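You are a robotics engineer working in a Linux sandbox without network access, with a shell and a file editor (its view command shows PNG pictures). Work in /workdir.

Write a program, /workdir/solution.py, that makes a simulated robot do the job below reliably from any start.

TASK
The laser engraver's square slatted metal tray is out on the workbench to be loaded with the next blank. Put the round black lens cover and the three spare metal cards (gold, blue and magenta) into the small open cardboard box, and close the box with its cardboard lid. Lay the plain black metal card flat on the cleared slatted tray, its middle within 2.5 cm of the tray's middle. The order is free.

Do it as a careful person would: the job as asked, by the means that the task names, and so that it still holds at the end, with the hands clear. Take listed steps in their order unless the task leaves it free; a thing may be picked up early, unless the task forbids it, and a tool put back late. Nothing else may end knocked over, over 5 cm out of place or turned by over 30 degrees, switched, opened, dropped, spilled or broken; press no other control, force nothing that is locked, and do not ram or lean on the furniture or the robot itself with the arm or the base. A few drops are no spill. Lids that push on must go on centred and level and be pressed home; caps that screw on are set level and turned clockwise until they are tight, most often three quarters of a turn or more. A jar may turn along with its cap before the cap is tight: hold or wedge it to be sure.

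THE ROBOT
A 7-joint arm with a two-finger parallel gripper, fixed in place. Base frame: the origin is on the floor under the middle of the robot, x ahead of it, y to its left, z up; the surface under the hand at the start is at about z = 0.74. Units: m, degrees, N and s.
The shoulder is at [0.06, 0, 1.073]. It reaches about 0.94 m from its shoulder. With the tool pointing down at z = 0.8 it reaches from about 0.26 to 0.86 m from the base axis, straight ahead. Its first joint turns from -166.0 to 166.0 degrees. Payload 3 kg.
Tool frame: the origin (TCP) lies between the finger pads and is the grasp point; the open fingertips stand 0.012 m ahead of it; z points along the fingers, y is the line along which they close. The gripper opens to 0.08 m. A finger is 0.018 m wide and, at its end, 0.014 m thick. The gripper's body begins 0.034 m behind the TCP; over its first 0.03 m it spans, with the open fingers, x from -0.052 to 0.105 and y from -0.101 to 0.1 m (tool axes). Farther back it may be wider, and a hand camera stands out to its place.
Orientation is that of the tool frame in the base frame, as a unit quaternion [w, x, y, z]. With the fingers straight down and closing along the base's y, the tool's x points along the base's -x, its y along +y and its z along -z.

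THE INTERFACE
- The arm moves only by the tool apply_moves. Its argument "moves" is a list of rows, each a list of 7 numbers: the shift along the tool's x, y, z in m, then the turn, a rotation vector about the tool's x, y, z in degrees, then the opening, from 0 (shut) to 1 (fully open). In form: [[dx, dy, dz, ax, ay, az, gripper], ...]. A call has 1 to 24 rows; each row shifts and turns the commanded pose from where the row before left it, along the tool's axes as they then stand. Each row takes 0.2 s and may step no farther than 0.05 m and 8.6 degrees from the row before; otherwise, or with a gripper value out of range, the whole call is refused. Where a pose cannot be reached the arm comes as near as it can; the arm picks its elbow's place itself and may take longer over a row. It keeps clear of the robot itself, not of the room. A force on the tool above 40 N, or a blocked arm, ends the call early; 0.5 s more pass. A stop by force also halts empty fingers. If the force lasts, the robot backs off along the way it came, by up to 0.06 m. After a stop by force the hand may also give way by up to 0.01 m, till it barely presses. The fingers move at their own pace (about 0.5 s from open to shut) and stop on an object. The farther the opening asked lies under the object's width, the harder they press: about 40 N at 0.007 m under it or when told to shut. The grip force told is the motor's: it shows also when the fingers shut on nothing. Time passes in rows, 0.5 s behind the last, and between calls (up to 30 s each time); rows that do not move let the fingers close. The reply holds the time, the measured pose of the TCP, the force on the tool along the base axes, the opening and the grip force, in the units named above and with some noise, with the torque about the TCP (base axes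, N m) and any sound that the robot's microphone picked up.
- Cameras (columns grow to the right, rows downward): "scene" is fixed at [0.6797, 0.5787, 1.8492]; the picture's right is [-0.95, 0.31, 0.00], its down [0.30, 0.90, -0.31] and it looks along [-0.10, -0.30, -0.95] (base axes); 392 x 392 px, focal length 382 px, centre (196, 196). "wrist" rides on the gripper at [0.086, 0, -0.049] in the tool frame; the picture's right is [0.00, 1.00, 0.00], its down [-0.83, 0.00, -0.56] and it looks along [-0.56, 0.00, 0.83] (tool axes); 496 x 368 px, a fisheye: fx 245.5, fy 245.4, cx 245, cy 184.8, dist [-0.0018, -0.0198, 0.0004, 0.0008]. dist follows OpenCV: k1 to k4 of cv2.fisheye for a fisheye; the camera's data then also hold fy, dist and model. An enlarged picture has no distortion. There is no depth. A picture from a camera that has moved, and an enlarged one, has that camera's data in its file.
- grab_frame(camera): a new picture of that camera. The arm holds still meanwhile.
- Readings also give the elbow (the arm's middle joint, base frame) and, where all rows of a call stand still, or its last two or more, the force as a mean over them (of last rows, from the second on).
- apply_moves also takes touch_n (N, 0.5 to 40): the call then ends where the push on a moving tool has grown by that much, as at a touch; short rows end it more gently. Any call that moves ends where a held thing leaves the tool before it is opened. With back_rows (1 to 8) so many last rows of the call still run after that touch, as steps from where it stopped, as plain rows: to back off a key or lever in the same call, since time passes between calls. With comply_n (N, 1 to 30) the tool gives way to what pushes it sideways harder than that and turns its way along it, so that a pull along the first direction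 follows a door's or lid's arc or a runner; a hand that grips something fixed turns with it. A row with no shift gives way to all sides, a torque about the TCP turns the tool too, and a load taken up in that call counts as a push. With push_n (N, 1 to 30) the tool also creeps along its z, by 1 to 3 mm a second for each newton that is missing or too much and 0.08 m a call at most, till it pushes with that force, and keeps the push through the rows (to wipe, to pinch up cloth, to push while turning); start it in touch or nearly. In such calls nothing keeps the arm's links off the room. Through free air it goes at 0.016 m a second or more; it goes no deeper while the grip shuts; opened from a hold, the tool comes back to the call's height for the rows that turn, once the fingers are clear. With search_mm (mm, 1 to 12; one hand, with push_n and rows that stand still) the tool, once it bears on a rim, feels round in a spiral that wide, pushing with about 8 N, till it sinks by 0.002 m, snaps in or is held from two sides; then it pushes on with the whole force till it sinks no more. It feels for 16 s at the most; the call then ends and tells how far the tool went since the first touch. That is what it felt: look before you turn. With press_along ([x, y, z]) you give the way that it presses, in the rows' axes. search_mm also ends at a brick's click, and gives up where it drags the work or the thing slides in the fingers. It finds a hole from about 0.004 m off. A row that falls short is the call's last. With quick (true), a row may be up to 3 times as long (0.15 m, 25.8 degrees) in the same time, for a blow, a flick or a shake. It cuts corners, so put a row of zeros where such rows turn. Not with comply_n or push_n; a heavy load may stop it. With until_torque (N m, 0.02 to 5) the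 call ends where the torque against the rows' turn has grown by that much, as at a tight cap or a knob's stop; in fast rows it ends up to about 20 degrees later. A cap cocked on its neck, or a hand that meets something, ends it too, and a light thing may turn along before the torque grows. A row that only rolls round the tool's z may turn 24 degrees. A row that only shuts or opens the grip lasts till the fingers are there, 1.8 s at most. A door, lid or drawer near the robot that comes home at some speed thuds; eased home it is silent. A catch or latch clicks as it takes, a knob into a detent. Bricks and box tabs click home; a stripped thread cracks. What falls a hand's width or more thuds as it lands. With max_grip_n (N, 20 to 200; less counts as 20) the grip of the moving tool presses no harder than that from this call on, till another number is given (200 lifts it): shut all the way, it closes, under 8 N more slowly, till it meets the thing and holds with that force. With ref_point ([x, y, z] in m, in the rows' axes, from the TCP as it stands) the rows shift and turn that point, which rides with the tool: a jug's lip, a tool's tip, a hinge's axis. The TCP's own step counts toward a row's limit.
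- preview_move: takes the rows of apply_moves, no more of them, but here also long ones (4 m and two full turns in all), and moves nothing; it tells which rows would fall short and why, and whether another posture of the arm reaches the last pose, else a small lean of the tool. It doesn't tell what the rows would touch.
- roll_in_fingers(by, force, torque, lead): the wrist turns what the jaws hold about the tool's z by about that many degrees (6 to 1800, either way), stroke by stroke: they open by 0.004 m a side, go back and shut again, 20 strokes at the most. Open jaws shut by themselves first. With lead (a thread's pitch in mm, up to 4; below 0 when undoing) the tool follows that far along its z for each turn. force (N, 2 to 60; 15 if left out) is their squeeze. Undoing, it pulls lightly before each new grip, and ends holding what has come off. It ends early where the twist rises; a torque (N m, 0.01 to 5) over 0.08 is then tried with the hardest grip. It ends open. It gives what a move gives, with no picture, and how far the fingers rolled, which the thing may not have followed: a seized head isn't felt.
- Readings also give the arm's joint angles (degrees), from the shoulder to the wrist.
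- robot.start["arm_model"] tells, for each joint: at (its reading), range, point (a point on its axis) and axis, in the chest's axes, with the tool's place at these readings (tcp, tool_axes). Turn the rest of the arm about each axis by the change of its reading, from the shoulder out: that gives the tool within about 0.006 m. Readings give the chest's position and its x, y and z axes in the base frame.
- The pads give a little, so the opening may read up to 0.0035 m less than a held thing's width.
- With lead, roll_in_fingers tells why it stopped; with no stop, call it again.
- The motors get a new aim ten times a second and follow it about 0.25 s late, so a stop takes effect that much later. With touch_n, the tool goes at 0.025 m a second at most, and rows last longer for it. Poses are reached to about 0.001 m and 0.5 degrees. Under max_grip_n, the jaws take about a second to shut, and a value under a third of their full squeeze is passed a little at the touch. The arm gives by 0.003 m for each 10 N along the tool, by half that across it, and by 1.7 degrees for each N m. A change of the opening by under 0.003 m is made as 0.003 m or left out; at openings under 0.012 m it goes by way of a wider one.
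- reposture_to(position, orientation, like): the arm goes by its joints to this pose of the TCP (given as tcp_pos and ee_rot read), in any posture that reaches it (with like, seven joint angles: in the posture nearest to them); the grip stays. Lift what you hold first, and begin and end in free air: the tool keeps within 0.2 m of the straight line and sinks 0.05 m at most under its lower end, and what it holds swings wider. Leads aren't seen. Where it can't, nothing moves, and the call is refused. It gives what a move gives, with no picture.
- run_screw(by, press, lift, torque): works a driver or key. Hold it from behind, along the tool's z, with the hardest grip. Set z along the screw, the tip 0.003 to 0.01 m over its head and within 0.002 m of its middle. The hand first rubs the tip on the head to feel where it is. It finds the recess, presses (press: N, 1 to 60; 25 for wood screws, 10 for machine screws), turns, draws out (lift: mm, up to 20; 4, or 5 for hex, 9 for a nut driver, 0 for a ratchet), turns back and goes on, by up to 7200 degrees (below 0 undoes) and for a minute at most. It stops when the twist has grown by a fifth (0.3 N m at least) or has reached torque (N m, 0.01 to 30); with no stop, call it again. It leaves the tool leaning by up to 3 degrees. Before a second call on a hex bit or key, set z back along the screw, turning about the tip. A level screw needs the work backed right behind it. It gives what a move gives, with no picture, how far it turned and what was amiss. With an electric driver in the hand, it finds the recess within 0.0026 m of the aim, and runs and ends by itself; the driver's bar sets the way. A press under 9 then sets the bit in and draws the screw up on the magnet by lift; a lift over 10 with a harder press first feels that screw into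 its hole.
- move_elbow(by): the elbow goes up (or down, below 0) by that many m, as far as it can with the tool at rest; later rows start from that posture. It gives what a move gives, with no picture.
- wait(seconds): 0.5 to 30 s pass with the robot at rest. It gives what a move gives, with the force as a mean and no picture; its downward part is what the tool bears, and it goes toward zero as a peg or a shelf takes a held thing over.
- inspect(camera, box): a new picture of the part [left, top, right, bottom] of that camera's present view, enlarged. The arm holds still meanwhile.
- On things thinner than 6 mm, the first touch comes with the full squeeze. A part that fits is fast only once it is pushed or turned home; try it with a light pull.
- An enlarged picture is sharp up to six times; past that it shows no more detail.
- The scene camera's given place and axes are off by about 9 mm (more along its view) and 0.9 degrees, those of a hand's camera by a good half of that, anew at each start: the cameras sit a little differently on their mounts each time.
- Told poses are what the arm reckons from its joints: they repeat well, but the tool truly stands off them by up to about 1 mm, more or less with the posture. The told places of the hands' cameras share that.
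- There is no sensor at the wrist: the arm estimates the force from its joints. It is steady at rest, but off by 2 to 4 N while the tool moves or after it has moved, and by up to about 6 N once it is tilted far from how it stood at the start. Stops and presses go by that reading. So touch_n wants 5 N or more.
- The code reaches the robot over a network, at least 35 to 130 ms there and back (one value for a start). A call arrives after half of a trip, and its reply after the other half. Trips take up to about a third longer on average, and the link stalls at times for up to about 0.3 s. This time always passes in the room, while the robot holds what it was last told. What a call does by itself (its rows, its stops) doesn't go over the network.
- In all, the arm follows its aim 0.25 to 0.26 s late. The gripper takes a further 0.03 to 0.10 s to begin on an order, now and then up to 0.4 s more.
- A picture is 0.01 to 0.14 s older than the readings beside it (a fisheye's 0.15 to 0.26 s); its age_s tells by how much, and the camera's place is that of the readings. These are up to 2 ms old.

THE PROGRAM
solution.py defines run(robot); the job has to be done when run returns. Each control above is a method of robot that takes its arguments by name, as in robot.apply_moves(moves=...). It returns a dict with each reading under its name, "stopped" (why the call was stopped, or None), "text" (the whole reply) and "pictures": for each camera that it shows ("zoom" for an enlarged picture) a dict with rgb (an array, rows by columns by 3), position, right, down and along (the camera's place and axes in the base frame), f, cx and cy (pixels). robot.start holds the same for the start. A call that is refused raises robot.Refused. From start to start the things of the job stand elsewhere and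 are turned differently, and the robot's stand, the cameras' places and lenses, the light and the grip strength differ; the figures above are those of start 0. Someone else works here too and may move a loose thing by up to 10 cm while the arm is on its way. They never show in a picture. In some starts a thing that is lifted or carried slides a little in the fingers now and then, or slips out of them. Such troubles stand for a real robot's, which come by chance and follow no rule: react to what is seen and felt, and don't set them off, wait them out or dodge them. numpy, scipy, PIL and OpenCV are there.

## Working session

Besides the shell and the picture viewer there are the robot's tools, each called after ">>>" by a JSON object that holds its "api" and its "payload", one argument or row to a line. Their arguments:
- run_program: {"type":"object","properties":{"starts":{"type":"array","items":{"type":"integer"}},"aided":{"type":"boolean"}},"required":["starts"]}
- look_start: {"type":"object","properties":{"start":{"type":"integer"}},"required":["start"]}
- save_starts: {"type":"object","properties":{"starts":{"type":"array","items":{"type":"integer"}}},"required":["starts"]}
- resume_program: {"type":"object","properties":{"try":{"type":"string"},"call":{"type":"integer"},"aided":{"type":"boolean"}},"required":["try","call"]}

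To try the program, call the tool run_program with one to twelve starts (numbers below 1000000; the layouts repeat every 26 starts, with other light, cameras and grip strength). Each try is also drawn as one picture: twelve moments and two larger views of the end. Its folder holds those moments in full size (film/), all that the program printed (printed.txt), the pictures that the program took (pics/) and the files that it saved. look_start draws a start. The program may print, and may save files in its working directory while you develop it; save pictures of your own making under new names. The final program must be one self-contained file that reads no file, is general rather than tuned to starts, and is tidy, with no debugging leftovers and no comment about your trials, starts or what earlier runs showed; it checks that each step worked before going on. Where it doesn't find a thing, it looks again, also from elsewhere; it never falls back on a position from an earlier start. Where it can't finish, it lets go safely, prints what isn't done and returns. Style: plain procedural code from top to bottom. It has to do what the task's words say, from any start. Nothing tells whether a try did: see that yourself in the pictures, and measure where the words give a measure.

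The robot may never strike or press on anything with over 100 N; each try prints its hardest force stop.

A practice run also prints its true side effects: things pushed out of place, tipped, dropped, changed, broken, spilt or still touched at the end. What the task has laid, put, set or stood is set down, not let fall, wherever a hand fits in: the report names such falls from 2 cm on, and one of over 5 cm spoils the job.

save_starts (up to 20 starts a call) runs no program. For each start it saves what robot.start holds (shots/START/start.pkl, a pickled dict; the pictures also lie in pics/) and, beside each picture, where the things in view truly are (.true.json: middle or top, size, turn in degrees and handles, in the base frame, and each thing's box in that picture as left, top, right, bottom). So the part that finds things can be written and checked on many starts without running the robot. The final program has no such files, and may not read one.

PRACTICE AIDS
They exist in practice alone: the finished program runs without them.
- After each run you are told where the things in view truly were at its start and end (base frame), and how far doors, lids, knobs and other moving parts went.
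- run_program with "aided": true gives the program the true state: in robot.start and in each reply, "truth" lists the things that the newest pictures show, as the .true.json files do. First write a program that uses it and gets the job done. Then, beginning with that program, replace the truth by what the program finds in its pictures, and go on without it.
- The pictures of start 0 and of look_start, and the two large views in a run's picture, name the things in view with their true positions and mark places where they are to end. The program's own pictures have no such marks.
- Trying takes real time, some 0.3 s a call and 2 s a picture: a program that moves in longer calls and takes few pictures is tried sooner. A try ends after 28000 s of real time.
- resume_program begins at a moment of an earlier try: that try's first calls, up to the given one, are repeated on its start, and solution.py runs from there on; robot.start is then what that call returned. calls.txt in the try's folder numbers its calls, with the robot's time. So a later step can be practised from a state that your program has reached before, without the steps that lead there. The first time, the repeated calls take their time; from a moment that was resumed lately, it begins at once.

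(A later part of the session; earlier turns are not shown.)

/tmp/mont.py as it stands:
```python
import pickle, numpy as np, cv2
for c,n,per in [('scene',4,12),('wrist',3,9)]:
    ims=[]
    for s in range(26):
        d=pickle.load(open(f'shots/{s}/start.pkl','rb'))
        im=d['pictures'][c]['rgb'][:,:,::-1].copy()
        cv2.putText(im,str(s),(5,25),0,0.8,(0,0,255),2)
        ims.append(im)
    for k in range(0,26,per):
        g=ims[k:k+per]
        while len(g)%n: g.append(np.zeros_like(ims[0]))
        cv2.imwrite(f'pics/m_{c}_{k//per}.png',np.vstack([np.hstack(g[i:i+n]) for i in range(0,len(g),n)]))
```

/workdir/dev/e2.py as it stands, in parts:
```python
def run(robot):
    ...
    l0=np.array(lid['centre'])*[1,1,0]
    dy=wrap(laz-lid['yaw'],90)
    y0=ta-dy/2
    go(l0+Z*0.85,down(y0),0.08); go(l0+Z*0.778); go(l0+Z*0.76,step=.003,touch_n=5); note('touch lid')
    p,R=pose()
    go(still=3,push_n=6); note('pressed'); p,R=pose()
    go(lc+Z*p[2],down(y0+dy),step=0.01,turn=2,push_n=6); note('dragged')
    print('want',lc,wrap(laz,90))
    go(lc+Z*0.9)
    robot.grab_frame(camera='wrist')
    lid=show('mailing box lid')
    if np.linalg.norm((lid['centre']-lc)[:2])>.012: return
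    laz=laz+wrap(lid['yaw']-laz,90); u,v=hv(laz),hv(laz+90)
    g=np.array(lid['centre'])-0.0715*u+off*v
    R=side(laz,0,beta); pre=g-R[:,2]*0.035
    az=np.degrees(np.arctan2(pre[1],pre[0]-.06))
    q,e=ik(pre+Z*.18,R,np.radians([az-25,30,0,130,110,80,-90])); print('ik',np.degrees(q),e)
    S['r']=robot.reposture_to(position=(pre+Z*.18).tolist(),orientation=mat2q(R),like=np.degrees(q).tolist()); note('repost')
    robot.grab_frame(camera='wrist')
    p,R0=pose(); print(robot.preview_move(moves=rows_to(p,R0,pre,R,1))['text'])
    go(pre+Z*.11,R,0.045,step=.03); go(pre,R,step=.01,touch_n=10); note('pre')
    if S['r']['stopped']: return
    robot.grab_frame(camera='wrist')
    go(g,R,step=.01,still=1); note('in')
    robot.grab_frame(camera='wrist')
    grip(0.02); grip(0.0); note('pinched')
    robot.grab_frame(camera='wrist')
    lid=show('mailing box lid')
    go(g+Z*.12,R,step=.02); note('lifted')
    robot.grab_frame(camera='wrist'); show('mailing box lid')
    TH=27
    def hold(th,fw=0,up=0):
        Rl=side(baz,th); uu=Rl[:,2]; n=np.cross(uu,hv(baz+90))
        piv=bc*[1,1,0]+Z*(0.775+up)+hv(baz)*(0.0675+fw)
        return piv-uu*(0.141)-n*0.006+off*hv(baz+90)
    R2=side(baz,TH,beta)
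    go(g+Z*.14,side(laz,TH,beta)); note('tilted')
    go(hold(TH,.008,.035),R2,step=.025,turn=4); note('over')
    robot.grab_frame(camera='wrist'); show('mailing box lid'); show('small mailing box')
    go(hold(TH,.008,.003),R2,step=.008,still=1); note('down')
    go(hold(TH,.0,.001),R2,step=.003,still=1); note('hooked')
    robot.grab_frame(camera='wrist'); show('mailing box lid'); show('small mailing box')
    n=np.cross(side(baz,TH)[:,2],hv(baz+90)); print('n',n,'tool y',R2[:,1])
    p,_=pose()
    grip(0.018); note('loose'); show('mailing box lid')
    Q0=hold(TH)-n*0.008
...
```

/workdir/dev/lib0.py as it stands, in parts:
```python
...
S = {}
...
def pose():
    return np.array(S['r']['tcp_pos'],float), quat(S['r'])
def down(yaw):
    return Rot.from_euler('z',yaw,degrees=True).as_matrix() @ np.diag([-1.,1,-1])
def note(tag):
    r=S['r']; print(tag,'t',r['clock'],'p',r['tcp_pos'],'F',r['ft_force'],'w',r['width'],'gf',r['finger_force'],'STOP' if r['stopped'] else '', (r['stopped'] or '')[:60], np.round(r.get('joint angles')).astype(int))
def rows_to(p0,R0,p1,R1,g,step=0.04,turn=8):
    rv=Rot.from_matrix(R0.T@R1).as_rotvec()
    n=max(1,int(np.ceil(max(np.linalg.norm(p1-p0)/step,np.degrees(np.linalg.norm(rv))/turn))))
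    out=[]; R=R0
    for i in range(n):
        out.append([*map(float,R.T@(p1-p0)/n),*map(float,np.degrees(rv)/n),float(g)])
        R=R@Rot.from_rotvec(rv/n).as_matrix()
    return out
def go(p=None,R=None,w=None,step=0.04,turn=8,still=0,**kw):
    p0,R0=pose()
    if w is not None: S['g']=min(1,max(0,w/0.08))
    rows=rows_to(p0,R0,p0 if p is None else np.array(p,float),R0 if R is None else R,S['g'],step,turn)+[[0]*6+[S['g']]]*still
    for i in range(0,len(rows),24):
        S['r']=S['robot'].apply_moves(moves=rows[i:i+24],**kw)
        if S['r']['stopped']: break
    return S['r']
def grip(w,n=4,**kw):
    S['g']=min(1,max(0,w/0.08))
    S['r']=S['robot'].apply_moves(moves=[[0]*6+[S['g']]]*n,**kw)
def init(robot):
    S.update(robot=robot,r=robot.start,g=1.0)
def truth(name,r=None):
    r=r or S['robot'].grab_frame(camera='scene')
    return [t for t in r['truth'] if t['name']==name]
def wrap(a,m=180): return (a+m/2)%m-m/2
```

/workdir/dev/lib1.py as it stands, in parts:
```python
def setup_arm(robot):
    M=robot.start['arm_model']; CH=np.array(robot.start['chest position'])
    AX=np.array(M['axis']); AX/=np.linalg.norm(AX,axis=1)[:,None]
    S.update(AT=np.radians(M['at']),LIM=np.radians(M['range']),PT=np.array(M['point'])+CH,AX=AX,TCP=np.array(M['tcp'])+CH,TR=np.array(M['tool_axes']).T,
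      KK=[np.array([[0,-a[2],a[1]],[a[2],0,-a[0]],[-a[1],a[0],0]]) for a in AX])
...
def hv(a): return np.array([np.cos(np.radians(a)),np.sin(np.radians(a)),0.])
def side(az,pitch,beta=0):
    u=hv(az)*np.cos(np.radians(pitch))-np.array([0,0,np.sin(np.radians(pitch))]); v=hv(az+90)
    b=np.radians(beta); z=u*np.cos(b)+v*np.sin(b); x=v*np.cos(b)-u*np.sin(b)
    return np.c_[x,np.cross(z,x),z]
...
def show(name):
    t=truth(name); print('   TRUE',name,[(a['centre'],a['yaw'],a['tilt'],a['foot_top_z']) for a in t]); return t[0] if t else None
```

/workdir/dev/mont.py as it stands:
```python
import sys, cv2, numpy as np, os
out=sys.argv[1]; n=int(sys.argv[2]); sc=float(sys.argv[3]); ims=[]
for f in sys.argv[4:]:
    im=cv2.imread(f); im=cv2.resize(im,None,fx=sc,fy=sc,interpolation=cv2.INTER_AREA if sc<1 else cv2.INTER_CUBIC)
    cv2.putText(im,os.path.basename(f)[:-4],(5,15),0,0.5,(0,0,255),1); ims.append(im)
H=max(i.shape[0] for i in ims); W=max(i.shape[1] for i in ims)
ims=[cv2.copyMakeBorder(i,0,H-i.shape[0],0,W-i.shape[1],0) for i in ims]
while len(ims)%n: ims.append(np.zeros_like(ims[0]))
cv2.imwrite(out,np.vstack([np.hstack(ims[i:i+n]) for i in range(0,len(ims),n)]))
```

>>> {"api": "run_program", "payload": {
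  "starts": [11],
  "aided": true
}}

```text
start 11: the program ran to its end; ended at 66 s after 55 calls; force stops 1, the hardest at 40 N; side effects: none; picture: runs/006_start11/film.png
truly, at the start (base frame, m): black lens cover middle [0.269, 0.481, 0.759], turned -45.0 degrees; small mailing box middle [0.642, 0.502, 0.757], turned -45.0 degrees; metal card middle [0.076, 0.662, 0.74], turned -119.0 degrees; metal card middle [0.327, 0.334, 0.74], turned -70.0 degrees; metal card middle [0.41, 0.29, 0.74], turned -72.0 degrees; mailing box lid middle [0.584, 0.235, 0.748], turned 45.0 degrees; metal card middle [0.18, 0.719, 0.74], turned -45.0 degrees; slatted laser bed top [0.269, 0.481, 0.755], turned -44.0 degrees; slatted aluminium tray middle [0.269, 0.481, 0.747], turned -45.0 degrees
truly, at the end (base frame, m): black lens cover middle [0.269, 0.481, 0.759], turned -45.0 degrees; small mailing box middle [0.642, 0.502, 0.757], turned -45.0 degrees; metal card middle [0.076, 0.662, 0.74], turned -119.0 degrees; metal card middle [0.327, 0.334, 0.74], turned -70.0 degrees; metal card middle [0.448, 0.329, 0.74], turned -71.0 degrees; mailing box lid middle [0.543, 0.19, 0.748], turned 45.0 degrees; metal card middle [0.18, 0.719, 0.74], turned -45.0 degrees; slatted laser bed top [0.269, 0.481, 0.755], turned -44.0 degrees; slatted aluminium tray middle [0.269, 0.481, 0.747], turned -45.0 degrees; grey spacer middle [0.392, 0.651, 0.748], turned -45.0 degrees; grey spacer middle [0.433, 0.693, 0.748], turned -45.0 degrees
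truly, parts that move: amber laser shield slides from 0 (shut) to 165 (open) mm: 165 at the start, 165 to 165 on the way, 165 at the end
 0
[0.584 0.235 0.   ]
open 1mm pressed t 7.4 p [0.5834, 0.2358, 0.7682] F [-0.6, 1.4, 2.4] w 0.08 gf 0.1   [ 42  36 -16 119  21  27 -35]
   slid t 9.2 p [0.5727, 0.2248, 0.7683] F [0.8, 3.2, 1.1] w 0.08 gf 0.1   [ 42  35 -16 122  22  26 -36]
   slid t 11.0 p [0.5621, 0.214, 0.7684] F [1.4, 2.6, 1.5] w 0.08 gf 0.1   [ 41  33 -16 125  22  24 -37]
   TRUE [0.564, 0.214, 0.748] 45.0 0
open 4mm pressed t 16.8 p [0.5649, 0.2143, 0.7681] F [-2.4, 0.4, 8.9] w 0.08 gf 0.1   [ 40  33 -15 125  21  24 -37]
   slid t 17.9 p [0.5667, 0.2159, 0.7683] F [0.8, 1.2, 2.3] w 0.08 gf 0.0 STOP stopped in row 3: the force on the tool passed its limit at  [ 40  34 -15 124  21  24 -36]
   slid t 19.7 p [0.5771, 0.2265, 0.7684] F [0.9, 0.8, -0.8] w 0.08 gf 0.1   [ 41  35 -15 122  20  26 -35]
   TRUE [0.568, 0.219, 0.748] 45.0 0
shut 2mm pressed t 25.9 p [0.5677, 0.22, 0.7681] F [-1.3, -0.9, 5.2] w 0.0 gf 19.3   [ 40  34 -15 124  20  25 -35]
   slid t 27.8 p [0.5576, 0.2099, 0.7682] F [1.9, 0.4, 4.5] w 0.0 gf 19.2   [ 40  32 -15 127  20  23 -36]
   slid t 29.6 p [0.5474, 0.1992, 0.7684] F [0.1, 0.1, 4.1] w 0.0 gf 19.0   [ 39  31 -14 130  20  22 -37]
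   TRUE [0.548, 0.197, 0.748] 45.0 0
[ 0.2418  0.2418 -0.9397]
tilt 2mm pressed t 35.6 p [0.5477, 0.1969, 0.7704] F [-0.9, 0.5, 5.4] w 0.0 gf 18.9   [  4  32  24 135  51  -6 -74]
   slid t 37.4 p [0.5583, 0.2065, 0.7704] F [-0.5, -1.5, 3.4] w 0.0 gf 19.7   [  9  33  20 133  50  -4 -72]
   slid t 39.2 p [0.5696, 0.2177, 0.7704] F [-1.3, -1.1, 3.8] w 0.0 gf 19.3   [ 13  34  16 130  49  -2 -70]
   TRUE [0.569, 0.216, 0.748] 45.0 0
side push t 45.8 p [0.6004, 0.2475, 0.7563] F [0.8, 0.6, -0.3] w 0.0798 gf 0.1   [ 41  40 -16 114  22  28 -35]
   TRUE [0.543, 0.19, 0.748] 45.0 0
   TRUE [0.41, 0.29, 0.74] -72.0 0
card shut 1mm pressed t 52.6 p [0.41, 0.2899, 0.7531] F [1.4, 1.2, 2.2] w 0.0 gf 23.9   [ 56  27 -12 142  24  12 -24]
   slid t 54.2 p [0.4203, 0.3003, 0.7533] F [0.1, -0.5, 1.0] w 0.0 gf 23.5   [ 56  28 -12 140  24  14 -23]
   slid t 55.8 p [0.431, 0.3113, 0.7532] F [-0.9, -1.8, 1.6] w 0.0 gf 23.1   [ 57  29 -13 137  23  16 -22]
   TRUE [0.427, 0.307, 0.74] -71.0 0
card 3mm pressed t 61.6 p [0.4267, 0.307, 0.7531] F [-1.6, -0.6, 7.0] w 0.0299 gf 0.1   [ 56  29 -12 138  22  15 -22]
   slid t 63.2 p [0.4375, 0.3178, 0.7531] F [-1.4, -1.1, 6.6] w 0.0299 gf 0.0   [ 56  30 -12 135  22  17 -21]
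   slid t 64.8 p [0.4482, 0.3287, 0.7531] F [-1.4, -0.7, 5.2] w 0.0299 gf 0.0   [ 56  32 -13 132  21  18 -20]
   TRUE [0.448, 0.329, 0.74] -71.0 0
```

```bash
cd /workdir; cut -c1-100 $(ls -d runs/* | tail -1)/printed.txt | head -22
```

```text
   TRUE [0.584, 0.235, 0.748] 45.0 0
[0.584 0.235 0.   ]
open 1mm pressed t 7.4 p [0.5834, 0.2358, 0.7682] F [-0.6, 1.4, 2.4] w 0.08 gf 0.1   [ 42  36 -16 11
   slid t 9.2 p [0.5727, 0.2248, 0.7683] F [0.8, 3.2, 1.1] w 0.08 gf 0.1   [ 42  35 -16 122  22  26 
   slid t 11.0 p [0.5621, 0.214, 0.7684] F [1.4, 2.6, 1.5] w 0.08 gf 0.1   [ 41  33 -16 125  22  24 
   TRUE [0.564, 0.214, 0.748] 45.0 0
open 4mm pressed t 16.8 p [0.5649, 0.2143, 0.7681] F [-2.4, 0.4, 8.9] w 0.08 gf 0.1   [ 40  33 -15 1
   slid t 17.9 p [0.5667, 0.2159, 0.7683] F [0.8, 1.2, 2.3] w 0.08 gf 0.0 STOP stopped in row 3: the
   slid t 19.7 p [0.5771, 0.2265, 0.7684] F [0.9, 0.8, -0.8] w 0.08 gf 0.1   [ 41  35 -15 122  20  2
   TRUE [0.568, 0.219, 0.748] 45.0 0
shut 2mm pressed t 25.9 p [0.5677, 0.22, 0.7681] F [-1.3, -0.9, 5.2] w 0.0 gf 19.3   [ 40  34 -15 12
   slid t 27.8 p [0.5576, 0.2099, 0.7682] F [1.9, 0.4, 4.5] w 0.0 gf 19.2   [ 40  32 -15 127  20  23
   slid t 29.6 p [0.5474, 0.1992, 0.7684] F [0.1, 0.1, 4.1] w 0.0 gf 19.0   [ 39  31 -14 130  20  22
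   TRUE [0.548, 0.197, 0.748] 45.0 0
[ 0.2418  0.2418 -0.9397]
tilt 2mm pressed t 35.6 p [0.5477, 0.1969, 0.7704] F [-0.9, 0.5, 5.4] w 0.0 gf 18.9   [  4  32  24 1
   slid t 37.4 p [0.5583, 0.2065, 0.7704] F [-0.5, -1.5, 3.4] w 0.0 gf 19.7   [  9  33  20 133  50  
   slid t 39.2 p [0.5696, 0.2177, 0.7704] F [-1.3, -1.1, 3.8] w 0.0 gf 19.3   [ 13  34  16 130  49  
   TRUE [0.569, 0.216, 0.748] 45.0 0
side push t 45.8 p [0.6004, 0.2475, 0.7563] F [0.8, 0.6, -0.3] w 0.0798 gf 0.1   [ 41  40 -16 114  2
   TRUE [0.543, 0.19, 0.748] 45.0 0
   TRUE [0.41, 0.29, 0.74] -72.0 0
```

```bash
cd /workdir/dev; python3 - <<'E'
s=open('e2.py').read()
a=s.index("    psi=5"); b=s.index("    go(lc+Z*0.9)")
s=s[:a]+'''    laz=ta+wrap(lid['yaw']-ta,90)
    off=-np.clip(0.0715*np.tan(np.radians(beta)),-.03,.03)
    u,v=hv(laz),hv(laz+90)
    G=-0.0715*u+off*v
    l0=np.array(lid['centre'])*[1,1,0]
    lc=l0+ex*(front-0.028-G@ex-l0@ex)
    p=l0+u*.088
    go(p+Z*.84,down(laz),.08); go(p+Z*.757,step=.02); go(lc+u*.0805+Z*.757,step=.008); note('pushed'); go(lc+u*.088+Z*.757)
    print('want',lc,wrap(laz,90))
    go(lc+u*.088+Z*.8)
'''+s[b:]
open('e2.py','w').write(s)
E
cat lib0.py lib1.py e2.py > ../solution.py
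```

```text
(no output)
```

>>> {"api": "run_program", "payload": {
  "starts": [11],
  "aided": true
}}

```text
start 11: the program ran to its end; ended at 59 s after 58 calls; force stops 0; side effects: none; picture: runs/007_start11/film.png
truly, at the start (base frame, m): black lens cover middle [0.269, 0.481, 0.759], turned -45.0 degrees; small mailing box middle [0.642, 0.502, 0.757], turned -45.0 degrees; metal card middle [0.076, 0.662, 0.74], turned -119.0 degrees; metal card middle [0.327, 0.334, 0.74], turned -70.0 degrees; metal card middle [0.41, 0.29, 0.74], turned -72.0 degrees; mailing box lid middle [0.584, 0.235, 0.748], turned 45.0 degrees; metal card middle [0.18, 0.719, 0.74], turned -45.0 degrees; slatted laser bed top [0.269, 0.481, 0.755], turned -44.0 degrees; slatted aluminium tray middle [0.269, 0.481, 0.747], turned -45.0 degrees
truly, at the end (base frame, m): black lens cover middle [0.269, 0.481, 0.759], turned -45.0 degrees; small mailing box middle [0.638, 0.499, 0.757], turned -46.0 degrees; metal card middle [0.076, 0.662, 0.74], turned -119.0 degrees; metal card middle [0.327, 0.334, 0.74], turned -70.0 degrees; metal card middle [0.41, 0.29, 0.74], turned -72.0 degrees; mailing box lid middle [0.649, 0.51, 0.776], turned 45.0 degrees; metal card middle [0.18, 0.719, 0.74], turned -45.0 degrees; slatted laser bed top [0.269, 0.481, 0.755], turned -44.0 degrees; amber laser shield middle [0.811, 0.563, 1.06], slid to 0.165 (shut 0.0, open 0.165); grey spacer middle [0.392, 0.651, 0.748], turned -45.0 degrees; slatted aluminium tray middle [0.269, 0.481, 0.747], turned -45.0 degrees; laser engraver middle [0.833, 0.63, 0.92], turned -45.0 degrees; grey spacer middle [0.433, 0.693, 0.748], turned -45.0 degrees; laser stop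 button middle [0.841, 0.723, 1.012], slid to 0.0 (shut 0.0, open 0.005)
truly, parts that move: amber laser shield slides from 0 (shut) to 165 (open) mm: 165 at the start, 165 to 165 on the way, 165 at the end; material dial turns from -50 (shut) to 50 (open) degrees: -50 at the start, -50 to -50 on the way, -50 at the end; laser stop button slides from 0 (shut) to 5 (open) mm: 0 at the start, 0 to 0 on the way, 0 at the end
ed t 32.4 p [0.459, 0.0661, 0.8876] F [-0.9, -1.4, -0.5] w 0.0148 gf 30.0   [-15   6   3 154  87  65 -56]
over t 36.4 p [0.6238, 0.4463, 0.8692] F [-1.5, 0.9, -2.2] w 0.0148 gf 30.5   [ 16  40  20 103 114  31 -47]
   TRUE mailing box lid [([0.647, 0.513, 0.835], 45.0, 27, [0.795, 0.876])]
   TRUE small mailing box [([0.642, 0.502, 0.757], -45.0, 0, [0.74, 0.775])]
down t 38.5 p [0.6259, 0.4433, 0.8388] F [-0.8, -1.0, 2.3] w 0.0148 gf 29.8   [ 16  44  20 101 117  33 -52]
hooked t 40.0 p [0.6207, 0.4378, 0.8353] F [-1.1, -0.4, 3.6] w 0.0151 gf 29.6   [ 16  43  20 103 118  33 -54]
   TRUE mailing box lid [([0.646, 0.506, 0.806], 45.0, 23, [0.77, 0.842])]
   TRUE small mailing box [([0.639, 0.499, 0.757], -46.0, 0, [0.739, 0.775])]
n [0.321 0.321 0.891] tool y [0.321 0.321 0.891]
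loose t 42.5 p [0.6206, 0.4379, 0.835] F [-2.0, -0.6, -1.5] w 0.018 gf 0.1   [ 16  43  20 103 118  33 -53]
   TRUE mailing box lid [([0.647, 0.506, 0.799], 45.0, 27, [0.759, 0.84])]
th 25 t 43.9 p [0.6193, 0.437, 0.83] F [-2.6, -1.4, -1.7] w 0.0241 gf 0.1   [ 16  44  20 102 116  31 -50]
th 23 t 45.2 p [0.6205, 0.438, 0.8313] F [-3.9, -2.0, -2.8] w 0.0322 gf 0.0   [ 16  44  20 103 118  33 -53]
th 21 t 46.0 p [0.6214, 0.4388, 0.8313] F [-3.4, -0.8, -3.2] w 0.0423 gf 0.1   [ 16  44  20 102 116  32 -52]
   TRUE mailing box lid [([0.649, 0.509, 0.79], 45.0, 20, [0.758, 0.823])]
th 19 t 47.6 p [0.6213, 0.4388, 0.8313] F [-3.7, -0.7, -2.9] w 0.0522 gf 0.0   [ 16  44  20 102 118  33 -53]
th 17 t 48.9 p [0.6221, 0.4393, 0.8313] F [-3.5, -1.3, -3.1] w 0.0621 gf 0.0   [ 16  44  20 102 117  33 -52]
th 15 t 50.2 p [0.6204, 0.4387, 0.8313] F [-2.4, -0.6, -2.4] w 0.0722 gf 0.1   [ 16  44  20 102 118  33 -53]
   TRUE mailing box lid [([0.649, 0.509, 0.776], 45.0, 6, [0.761, 0.791])]
th 13 t 51.8 p [0.6203, 0.4378, 0.8305] F [-3.7, -0.6, -2.5] w 0.0783 gf 0.1   [ 16  44  20 103 117  33 -52]
th 11 t 52.8 p [0.6194, 0.4379, 0.828] F [-2.2, -0.7, 2.7] w 0.0774 gf 0.0   [ 16  44  19 102 118  33 -53]
   TRUE mailing box lid [([0.649, 0.509, 0.776], 45.0, 6, [0.761, 0.791])]
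th 9 t 54.0 p [0.6182, 0.4352, 0.8233] F [-3.8, -2.4, 4.5] w 0.0771 gf 0.1   [ 16  44  19 103 118  33 -53]
   TRUE mailing box lid [([0.649, 0.509, 0.776], 45.0, 6, [0.761, 0.791])]
out t 56.9 p [0.5975, 0.4154, 0.8192] F [-1.4, -1.3, -2.4] w 0.0783 gf 0.0   [ 14  42  20 109 120  36 -57]
   TRUE mailing box lid [([0.649, 0.51, 0.776], 45.0, 6, [0.761, 0.791])]
   TRUE small mailing box [([0.638, 0.499, 0.757], -46.0, 0, [0.74, 0.775])]
```

```bash
cd /workdir; R=$(ls -d runs/* | tail -1); cut -c1-130 $R/printed.txt | head -24; python3 dev/mont.py pics/a.png 4 0.8 $(ls $R/pics/*wrist.png | tail -12)
```

```text
pushed t 10.7 p [0.5459, 0.1962, 0.7562] F [2.0, 1.6, -1.1] w 0.08 gf 0.0   [ 40  33 -15 129  24  21 -40]
want [0.4883 0.1393 0.    ] -45.0
   TRUE mailing box lid [([0.488, 0.139, 0.748], 45.0, 0, [0.74, 0.756])]
ik [-23.9884  12.6276  -3.3313 152.6401  84.3592  92.2323 -75.3992] 2.920549659668481e-06
repost t 17.1 p [0.4455, 0.0347, 0.9283] F [-3.8, -0.4, -3.0] w 0.08 gf 0.1   [-23  12  -4 153  84  92 -76]
every row is in reach
pre t 23.5 p [0.4459, 0.0348, 0.7473] F [-3.0, -0.3, -1.6] w 0.0449 gf 0.0   [-24  48  -2 135  85  91 -93]
in t 25.3 p [0.458, 0.0665, 0.7485] F [-3.0, -2.5, -2.6] w 0.0449 gf 0.0   [-22  48   1 135  90  89 -93]
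pinched t 28.6 p [0.4587, 0.0672, 0.7481] F [-2.7, -2.9, -2.9] w 0.0148 gf 29.3   [-22  48   1 135  90  89 -93]
   TRUE mailing box lid [([0.488, 0.139, 0.748], 45.0, 0, [0.74, 0.756])]
lifted t 30.7 p [0.4577, 0.0676, 0.8687] F [-2.9, -0.8, -3.5] w 0.0148 gf 30.1   [-23  24   2 148  90  89 -83]
   TRUE mailing box lid [([0.488, 0.14, 0.868], 45.0, 0, [0.86, 0.876])]
tilted t 32.4 p [0.459, 0.0661, 0.8876] F [-0.9, -1.4, -0.5] w 0.0148 gf 30.0   [-15   6   3 154  87  65 -56]
over t 36.4 p [0.6238, 0.4463, 0.8692] F [-1.5, 0.9, -2.2] w 0.0148 gf 30.5   [ 16  40  20 103 114  31 -47]
   TRUE mailing box lid [([0.647, 0.513, 0.835], 45.0, 27, [0.795, 0.876])]
   TRUE small mailing box [([0.642, 0.502, 0.757], -45.0, 0, [0.74, 0.775])]
down t 38.5 p [0.6259, 0.4433, 0.8388] F [-0.8, -1.0, 2.3] w 0.0148 gf 29.8   [ 16  44  20 101 117  33 -52]
hooked t 40.0 p [0.6207, 0.4378, 0.8353] F [-1.1, -0.4, 3.6] w 0.0151 gf 29.6   [ 16  43  20 103 118  33 -54]
   TRUE mailing box lid [([0.646, 0.506, 0.806], 45.0, 23, [0.77, 0.842])]
   TRUE small mailing box [([0.639, 0.499, 0.757], -46.0, 0, [0.739, 0.775])]
n [0.321 0.321 0.891] tool y [0.321 0.321 0.891]
loose t 42.5 p [0.6206, 0.4379, 0.835] F [-2.0, -0.6, -1.5] w 0.018 gf 0.1   [ 16  43  20 103 118  33 -53]
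   TRUE mailing box lid [([0.647, 0.506, 0.799], 45.0, 27, [0.759, 0.84])]
th 25 t 43.9 p [0.6193, 0.437, 0.83] F [-2.6, -1.4, -1.7] w 0.0241 gf 0.1   [ 16  44  20 102 116  31 -50]
```

View /workdir/pics/a.png

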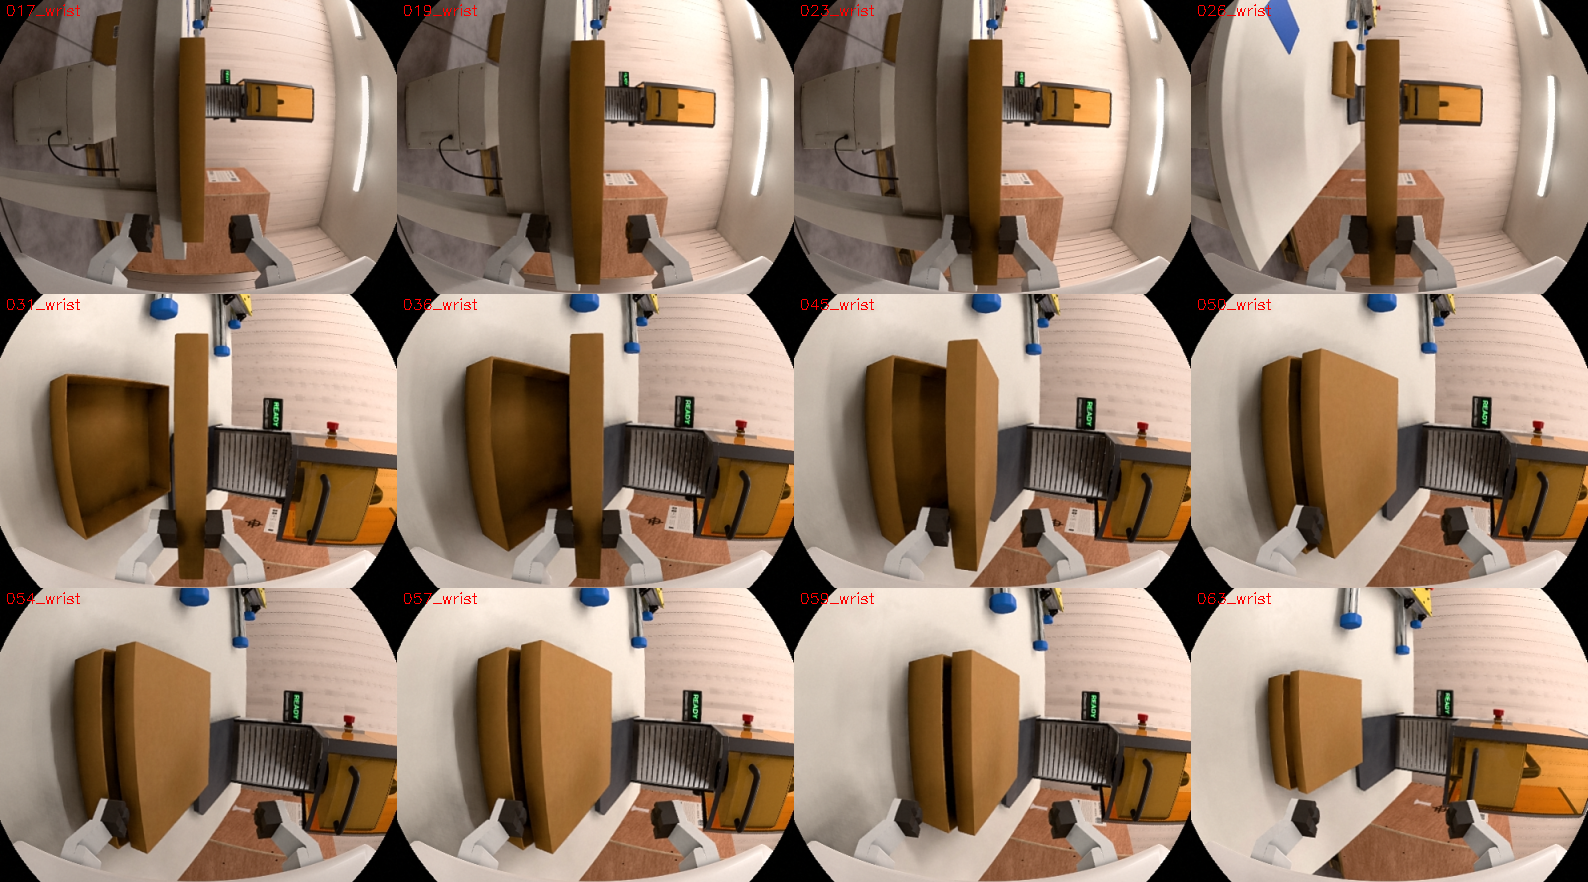

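```bash
cd /workdir/dev; cat > e4.py <<'E'
def run(robot):
    init(robot); setup_arm(robot)
    Z=np.array([0,0,1.]); seen={}
    def look():
        r=robot.grab_frame(camera='wrist')
        for t in r['truth']: seen[t['name']]=t
    ex,ey=hv(45),hv(135)
    P=lambda X,Y,z: ex*X+ey*Y+Z*z
    go(P(.56,.42,.9),down(45),0.0); look()
    go(P(.6,.25,.83),Rot.from_rotvec(ey*np.radians(-12)).as_matrix()@down(45)); look()
    go(P(.6,.1,.83),Rot.from_rotvec(ey*np.radians(-12)).as_matrix()@down(45)); look()
    go(P(.6,-.15,.86),Rot.from_rotvec(ey*np.radians(-20)).as_matrix()@down(45)); look()
    go(P(.6,.5,.86),Rot.from_rotvec(ey*np.radians(-20)).as_matrix()@down(45)); look()
    for t in seen.values(): print({k:v for k,v in t.items() if k!='box'})
    for ax,ang,yaw in [(1,0,0),(1,20,0),(1,30,0),(1,40,0),(1,55,0),(1,-20,-170),(1,-30,-170),(1,-40,-170),(1,-55,-170),(0,20,-90),(0,35,-90),(0,50,-90),(0,-20,-90),(0,-35,-90)]:
        R=down(45+yaw)@Rot.from_rotvec(np.eye(3)[ax]*np.radians(ang)).as_matrix()
        c=P(.56,.47,0)
        p,R0=pose(); go(p*[1,1,0]+Z*.86)
        if yaw==-170 and ang==-20: go(c+Z*.86,down(-40))
        go(c+Z*.86,R); go(c+Z*.825); go(c+Z*.745,step=.004,touch_n=8)
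        p,R1=pose(); print(ax,ang,'down in tool',-R1[2],'support %.4f'%(p[2]-.74),S['r']['ft_force'],S['r']['wrist_torque'],(S['r']['stopped'] or '')[:40])
        if ang in(40,-40,35): robot.inspect(camera='scene',box=[200,230,350,380])
E
cat lib0.py lib1.py e4.py > ../solution.py
```

```text
(no output)
```

>>> {"api": "run_program", "payload": {
  "starts": [14],
  "aided": true
}}

```text
start 14: the program ran to its end; ended at 109 s after 72 calls; force stops 0; side effects: none; picture: runs/008_start14/film.png
truly, at the start (base frame, m): black lens cover middle [0.339, 0.552, 0.759], turned -45.0 degrees; small mailing box middle [0.63, 0.557, 0.757], turned 24.0 degrees; metal card middle [0.038, 0.851, 0.74], turned 101.0 degrees; metal card middle [0.468, 0.413, 0.74], turned 42.0 degrees; metal card middle [0.54, 0.28, 0.74], turned 121.0 degrees; mailing box lid middle [0.715, 0.279, 0.748], turned -49.0 degrees; metal card middle [0.203, 0.704, 0.74], turned -45.0 degrees; slatted laser bed top [0.339, 0.552, 0.755], turned -44.0 degrees; slatted aluminium tray middle [0.339, 0.552, 0.747], turned -45.0 degrees
truly, at the end (base frame, m): black lens cover middle [0.339, 0.552, 0.759], turned -45.0 degrees; small mailing box middle [0.63, 0.557, 0.757], turned 24.0 degrees; metal card middle [0.038, 0.851, 0.74], turned 101.0 degrees; metal card middle [0.468, 0.413, 0.74], turned 42.0 degrees; metal card middle [0.54, 0.28, 0.74], turned 121.0 degrees; mailing box lid middle [0.715, 0.279, 0.748], turned -49.0 degrees; metal card middle [0.203, 0.704, 0.74], turned -45.0 degrees; slatted laser bed top [0.339, 0.552, 0.755], turned -44.0 degrees; slatted aluminium tray middle [0.339, 0.552, 0.747], turned -45.0 degrees; engraved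 slate coaster middle [0.233, 1.031, 0.743], turned -34.0 degrees; bubble wrap sleeve middle [0.235, 1.036, 0.74], its own corners [[0.142, 1.022, 0.74], [0.242, 0.943, 0.74], [0.327, 1.049, 0.74], [0.228, 1.129, 0.74]], 100% lying open; plywood sheet middle [0.086, 1.096, 0.741], turned -45.0 degrees; black scratch paper middle [0.087, 1.102, 0.743], its own corners [[-0.001, 1.102, 0.743], [0.087, 1.014, 0.743], [0.175, 1.102, 0.743], [0.087, 1.191, 0.743]], 100% lying open; grey spacer middle [0.462, 0.722, 0.748], turned -45.0 degrees; grey spacer middle [0.504, 0.764, 0.748], turned -45.0 degrees
 0, 'foot_top_z': [0.74, 0.746]}
{'name': 'bubble wrap sleeve', 'centre': [0.235, 1.036, 0.74], 'corners': [[0.327, 1.049, 0.74], [0.228, 1.129, 0.74], [0.142, 1.022, 0.74], [0.242, 0.943, 0.74]], 'top_z': 0.74, 'own_corners': [[0.142, 1.022, 0.74], [0.242, 0.943, 0.74], [0.327, 1.049, 0.74], [0.228, 1.129, 0.74]], 'lies_open': 1.0}
{'name': 'plywood sheet', 'centre': [0.086, 1.096, 0.741], 'size': [0.15, 0.15, 0.003], 'yaw': -45.0, 'tilt': 0, 'foot_top_z': [0.74, 0.743]}
{'name': 'black scratch paper', 'centre': [0.087, 1.102, 0.743], 'corners': [[0.175, 1.102, 0.743], [0.087, 1.191, 0.743], [-0.001, 1.102, 0.743], [0.087, 1.014, 0.743]], 'top_z': 0.743, 'own_corners': [[-0.001, 1.102, 0.743], [0.087, 1.014, 0.743], [0.175, 1.102, 0.743], [0.087, 1.191, 0.743]], 'lies_open': 1.0}
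{'name': 'engraved acrylic plaque', 'centre': [0.211, 1.16, 0.741], 'size': [0.066, 0.047, 0.002], 'yaw': -45.0, 'tilt': 0, 'foot_top_z': [0.74, 0.742]}
1 0 down in tool [0.0011 0.0026 1.    ] support 0.0123 [-0.5, -0.7, 1.6] [0.15, 0.01, -0.12] stopped in row 20: the force on the tool
1 20 down in tool [-0.3471 -0.0042  0.9378] support 0.0147 [0.1, -2.1, 1.8] [0.12, 0.0, -0.01] stopped in row 21: the force on the tool
1 30 down in tool [-0.4746  0.0008  0.8802] support 0.0551 [0.6, 0.6, -0.2] [0.03, -0.01, -0.09] 
1 40 down in tool [-0.4903 -0.004   0.8715] support 0.0594 [-0.2, 0.7, 1.1] [0.27, 0.01, 0.11] 
1 55 down in tool [-0.5061 -0.0095  0.8624] support 0.0659 [0.3, 0.9, 0.6] [0.0, 0.06, 0.07] 
1 -20 down in tool [0.0609 0.0378 0.9974] support 0.0295 [-1.2, -0.9, -1.2] [0.04, -0.02, -0.12] 
1 -30 down in tool [0.0633 0.0452 0.997 ] support 0.0771 [-0.9, 0.0, 0.0] [0.01, 0.05, 0.07] 
1 -40 down in tool [0.0649 0.0445 0.9969] support 0.0512 [-1.2, 0.5, -0.7] [0.14, -0.07, 0.13] 
1 -55 down in tool [0.0703 0.046  0.9965] support 0.0610 [-0.7, 0.1, -0.4] [0.04, -0.09, -0.01] 
0 20 down in tool [-0.0021  0.3416  0.9399] support 0.0165 [-0.9, -0.6, 0.4] [-0.1, -0.07, 0.05] stopped in row 20: the force on the tool
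0 35 down in tool [-0.0014  0.4576  0.8892] support 0.0435 [0.0, 0.8, 0.1] [-0.08, 0.11, 0.03] 
0 50 down in tool [-0.0096  0.4759  0.8794] support 0.0691 [0.4, -0.2, -0.1] [0.05, -0.06, -0.01] 
0 -20 down in tool [ 0.0028 -0.3382  0.9411] support 0.0164 [-3.0, -1.3, 0.4] [0.2, -0.01, -0.07] stopped in row 21: the force on the tool
0 -35 down in tool [-0.0014 -0.5207  0.8537] support 0.0178 [-2.3, -0.3, 0.8] [0.17, -0.06, -0.07] stopped in row 20: the force on the tool
```

```bash
cd /workdir; R=$(ls -d runs/* | tail -1); cut -c1-200 $R/printed.txt | head -14; python3 dev/mont.py pics/a.png 4 0.8 $(ls $R/pics/*wrist.png | tail -5) $(ls $R/pics/*zoom.png)
```

```text
{'name': 'black lens cover', 'centre': [0.339, 0.552, 0.759], 'size': [0.067, 0.067, 0.008], 'yaw': -45.0, 'tilt': 0, 'foot_top_z': [0.755, 0.763]}
{'name': 'small mailing box', 'centre': [0.63, 0.557, 0.757], 'size': [0.135, 0.135, 0.035], 'yaw': 24.0, 'tilt': 0, 'foot_top_z': [0.74, 0.775]}
{'name': 'metal card', 'centre': [0.203, 0.704, 0.74], 'size': [0.054, 0.086, 0.001], 'yaw': -45.0, 'tilt': 0, 'foot_top_z': [0.74, 0.741]}
{'name': 'mailing box lid', 'centre': [0.715, 0.279, 0.748], 'size': [0.143, 0.143, 0.016], 'yaw': -49.0, 'tilt': 0, 'foot_top_z': [0.74, 0.756]}
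{'name': 'slatted laser bed', 'top': [0.339, 0.552, 0.755], 'size': [0.12, 0.12], 'yaw': -44.0}
{'name': 'slatted aluminium tray', 'centre': [0.339, 0.552, 0.747], 'size': [0.125, 0.128, 0.015], 'yaw': -45.0, 'tilt': 0, 'foot_top_z': [0.74, 0.755]}
{'name': 'grey spacer', 'centre': [0.504, 0.764, 0.748], 'size': [0.029, 0.028, 0.016], 'yaw': -45.0, 'tilt': 0, 'foot_top_z': [0.74, 0.756]}
{'name': 'engraved slate coaster', 'centre': [0.233, 1.031, 0.743], 'size': [0.1, 0.1, 0.006], 'yaw': -34.0, 'tilt': 0, 'foot_top_z': [0.74, 0.746]}
{'name': 'bubble wrap sleeve', 'centre': [0.235, 1.036, 0.74], 'corners': [[0.327, 1.049, 0.74], [0.228, 1.129, 0.74], [0.142, 1.022, 0.74], [0.242, 0.943, 0.74]], 'top_z': 0.74, 'own_corners': [[0.14
{'name': 'plywood sheet', 'centre': [0.086, 1.096, 0.741], 'size': [0.15, 0.15, 0.003], 'yaw': -45.0, 'tilt': 0, 'foot_top_z': [0.74, 0.743]}
{'name': 'black scratch paper', 'centre': [0.087, 1.102, 0.743], 'corners': [[0.175, 1.102, 0.743], [0.087, 1.191, 0.743], [-0.001, 1.102, 0.743], [0.087, 1.014, 0.743]], 'top_z': 0.743, 'own_corners'
{'name': 'engraved acrylic plaque', 'centre': [0.211, 1.16, 0.741], 'size': [0.066, 0.047, 0.002], 'yaw': -45.0, 'tilt': 0, 'foot_top_z': [0.74, 0.742]}
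1 0 down in tool [0.0011 0.0026 1.    ] support 0.0123 [-0.5, -0.7, 1.6] [0.15, 0.01, -0.12] stopped in row 20: the force on the tool
1 20 down in tool [-0.3471 -0.0042  0.9378] support 0.0147 [0.1, -2.1, 1.8] [0.12, 0.0, -0.01] stopped in row 21: the force on the tool
```

View /workdir/pics/a.png

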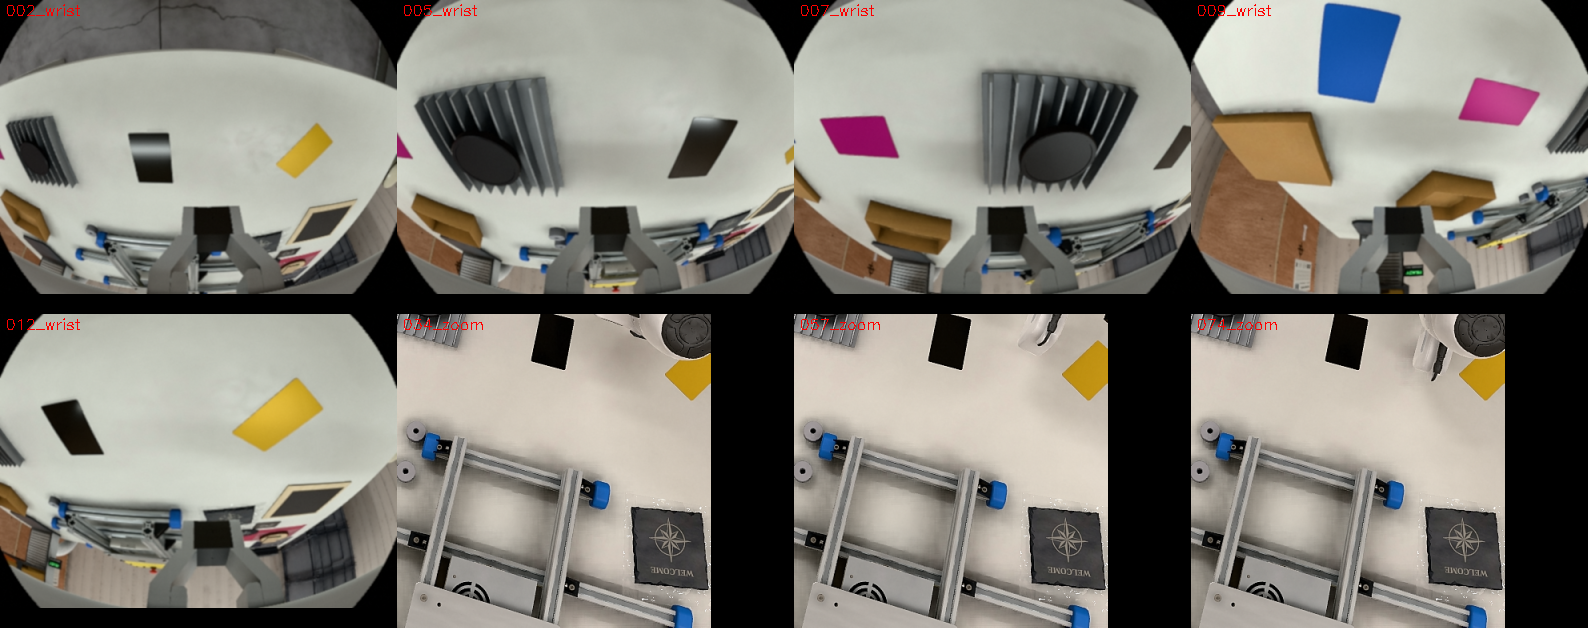

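```bash
cd /workdir/dev; python3 - <<'E'
s=open('lib0.py').read()
a=s.index("def go("); b=s.index("def grip(")
s=s[:a]+'''def go(p=None,R=None,w=None,step=0.04,turn=8,still=0,**kw):
    p0,R0=S['aim']
    p=p0 if p is None else np.array(p,float); R=R0 if R is None else R
    if w is not None: S['g']=min(1,max(0,w/0.08))
    rows=rows_to(p0,R0,p,R,S['g'],step,turn)+[[0]*6+[S['g']]]*still
    for i in range(0,len(rows),24):
        S['r']=S['robot'].apply_moves(moves=rows[i:i+24],**kw)
        if S['r']['stopped']: break
    pm,Rm=pose()
    if S['r']['stopped']:
        d=p-p0
        if 'line' in S['r']['stopped']: S['aim']=(p0+d*((pm-p0)@d)/(d@d),R)
        else: S['aim']=(pm,Rm)
    else: S['aim']=(p,R)
    print('      err mm',(pm-S['aim'][0]).round(4)*1000,'deg',Rot.from_matrix(Rm@R.T).as_rotvec(degrees=True).round(2))
    return S['r']
'''+s[b:]
s=s.replace("g=1.0)","g=1.0); S['aim']=pose()")
open('lib0.py','w').write(s)
s=open('e2.py').read()
s=s.replace("note('repost')","note('repost'); S['aim']=(pre+Z*.18,R)")
s=s.replace("    go(g,R,step=.01,still=1)","    robot.inspect(camera='wrist',box=[190,0,290,70])\n    go(g,R,step=.01,still=1)")
a=s.index("    go(hold(TH,.008,.035)")
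s=s[:a]+'''    SH=.012; f=hv(baz); v=hv(baz+90)
    def skirt(th,up=0):
        uu=side(baz,th)[:,2]; n=np.cross(uu,v)
        return bc*[1,1,0]+Z*(0.775+up)+f*(0.0715-SH)-uu*.143+off*v
    uu=side(baz,TH)[:,2]; n=np.cross(uu,v)
    go(skirt(TH,.05)+n*.008,R2,step=.025,turn=4,still=2); note('over')
    r=robot.grab_frame(camera='wrist'); show('mailing box lid')
    for t in r['truth']:
        if 'laser' in t['name']: print({k:v for k,v in t.items() if k!='box'})
    go(skirt(TH,.008)+n*.008,R2,step=.008,still=1)
    go(skirt(TH,.0005)+n*.008,R2,step=.002,still=1); note('down')
    robot.grab_frame(camera='wrist'); show('mailing box lid')
    grip(0.02); note('loose'); show('mailing box lid')
    p0=S['aim'][0]; rows=[]; last=p0
    for th in np.linspace(25,3,20):
        Q=skirt(th)-uu*np.clip((12-th)*.001,0,.006)
        w=np.clip(.02+(25-th)*.004,0,.08)
        p=Q+n*w/2
        if p[2]<.8245: break
        rows.append([*(R2.T@(p-last)).tolist(),0,0,0,w/.08]); last=p
    print('rows',len(rows),'th',th)
    S['r']=robot.apply_moves(moves=rows); S['aim']=(last,R2); S['g']=1; note('lowered')
    show('mailing box lid'); robot.grab_frame(camera='wrist')
    go(last-f*.025,step=.003); note('out')
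    robot.grab_frame(camera='wrist'); show('mailing box lid'); show('small mailing box')
    go(last-f*.06+Z*.08)
    robot.grab_frame(camera='wrist')
    go(bc*[1,1,0]-f*.09+Z*.88,down(baz),.06); note('upright')
    robot.grab_frame(camera='wrist')
    go(bc*[1,1,0]-f*.105+Z*.80); go(bc*[1,1,0]-f*.105+Z*.7745,step=.01)
    go(bc*[1,1,0]-f*.0795+Z*.7745,step=.002); note('pushed')
    go(bc*[1,1,0]-f*.09+Z*.7745); go(bc*[1,1,0]-f*.09+Z*.88)
    robot.grab_frame(camera='wrist'); show('mailing box lid'); show('small mailing box')
    go(bc*[1,1,0]+Z*.82,w=0); go(bc*[1,1,0]+Z*.78,step=.003,touch_n=8); note('press'); print(S['r']['text'])
    go(still=4,push_n=15); note('press'); print(S['r']['text'])
    go(bc*[1,1,0]-f*.09+Z*.88); show('mailing box lid'); show('small mailing box')
'''
open('e2.py','w').write(s)
E
cat lib0.py lib1.py e2.py > ../solution.py
```

```text
(no output)
```

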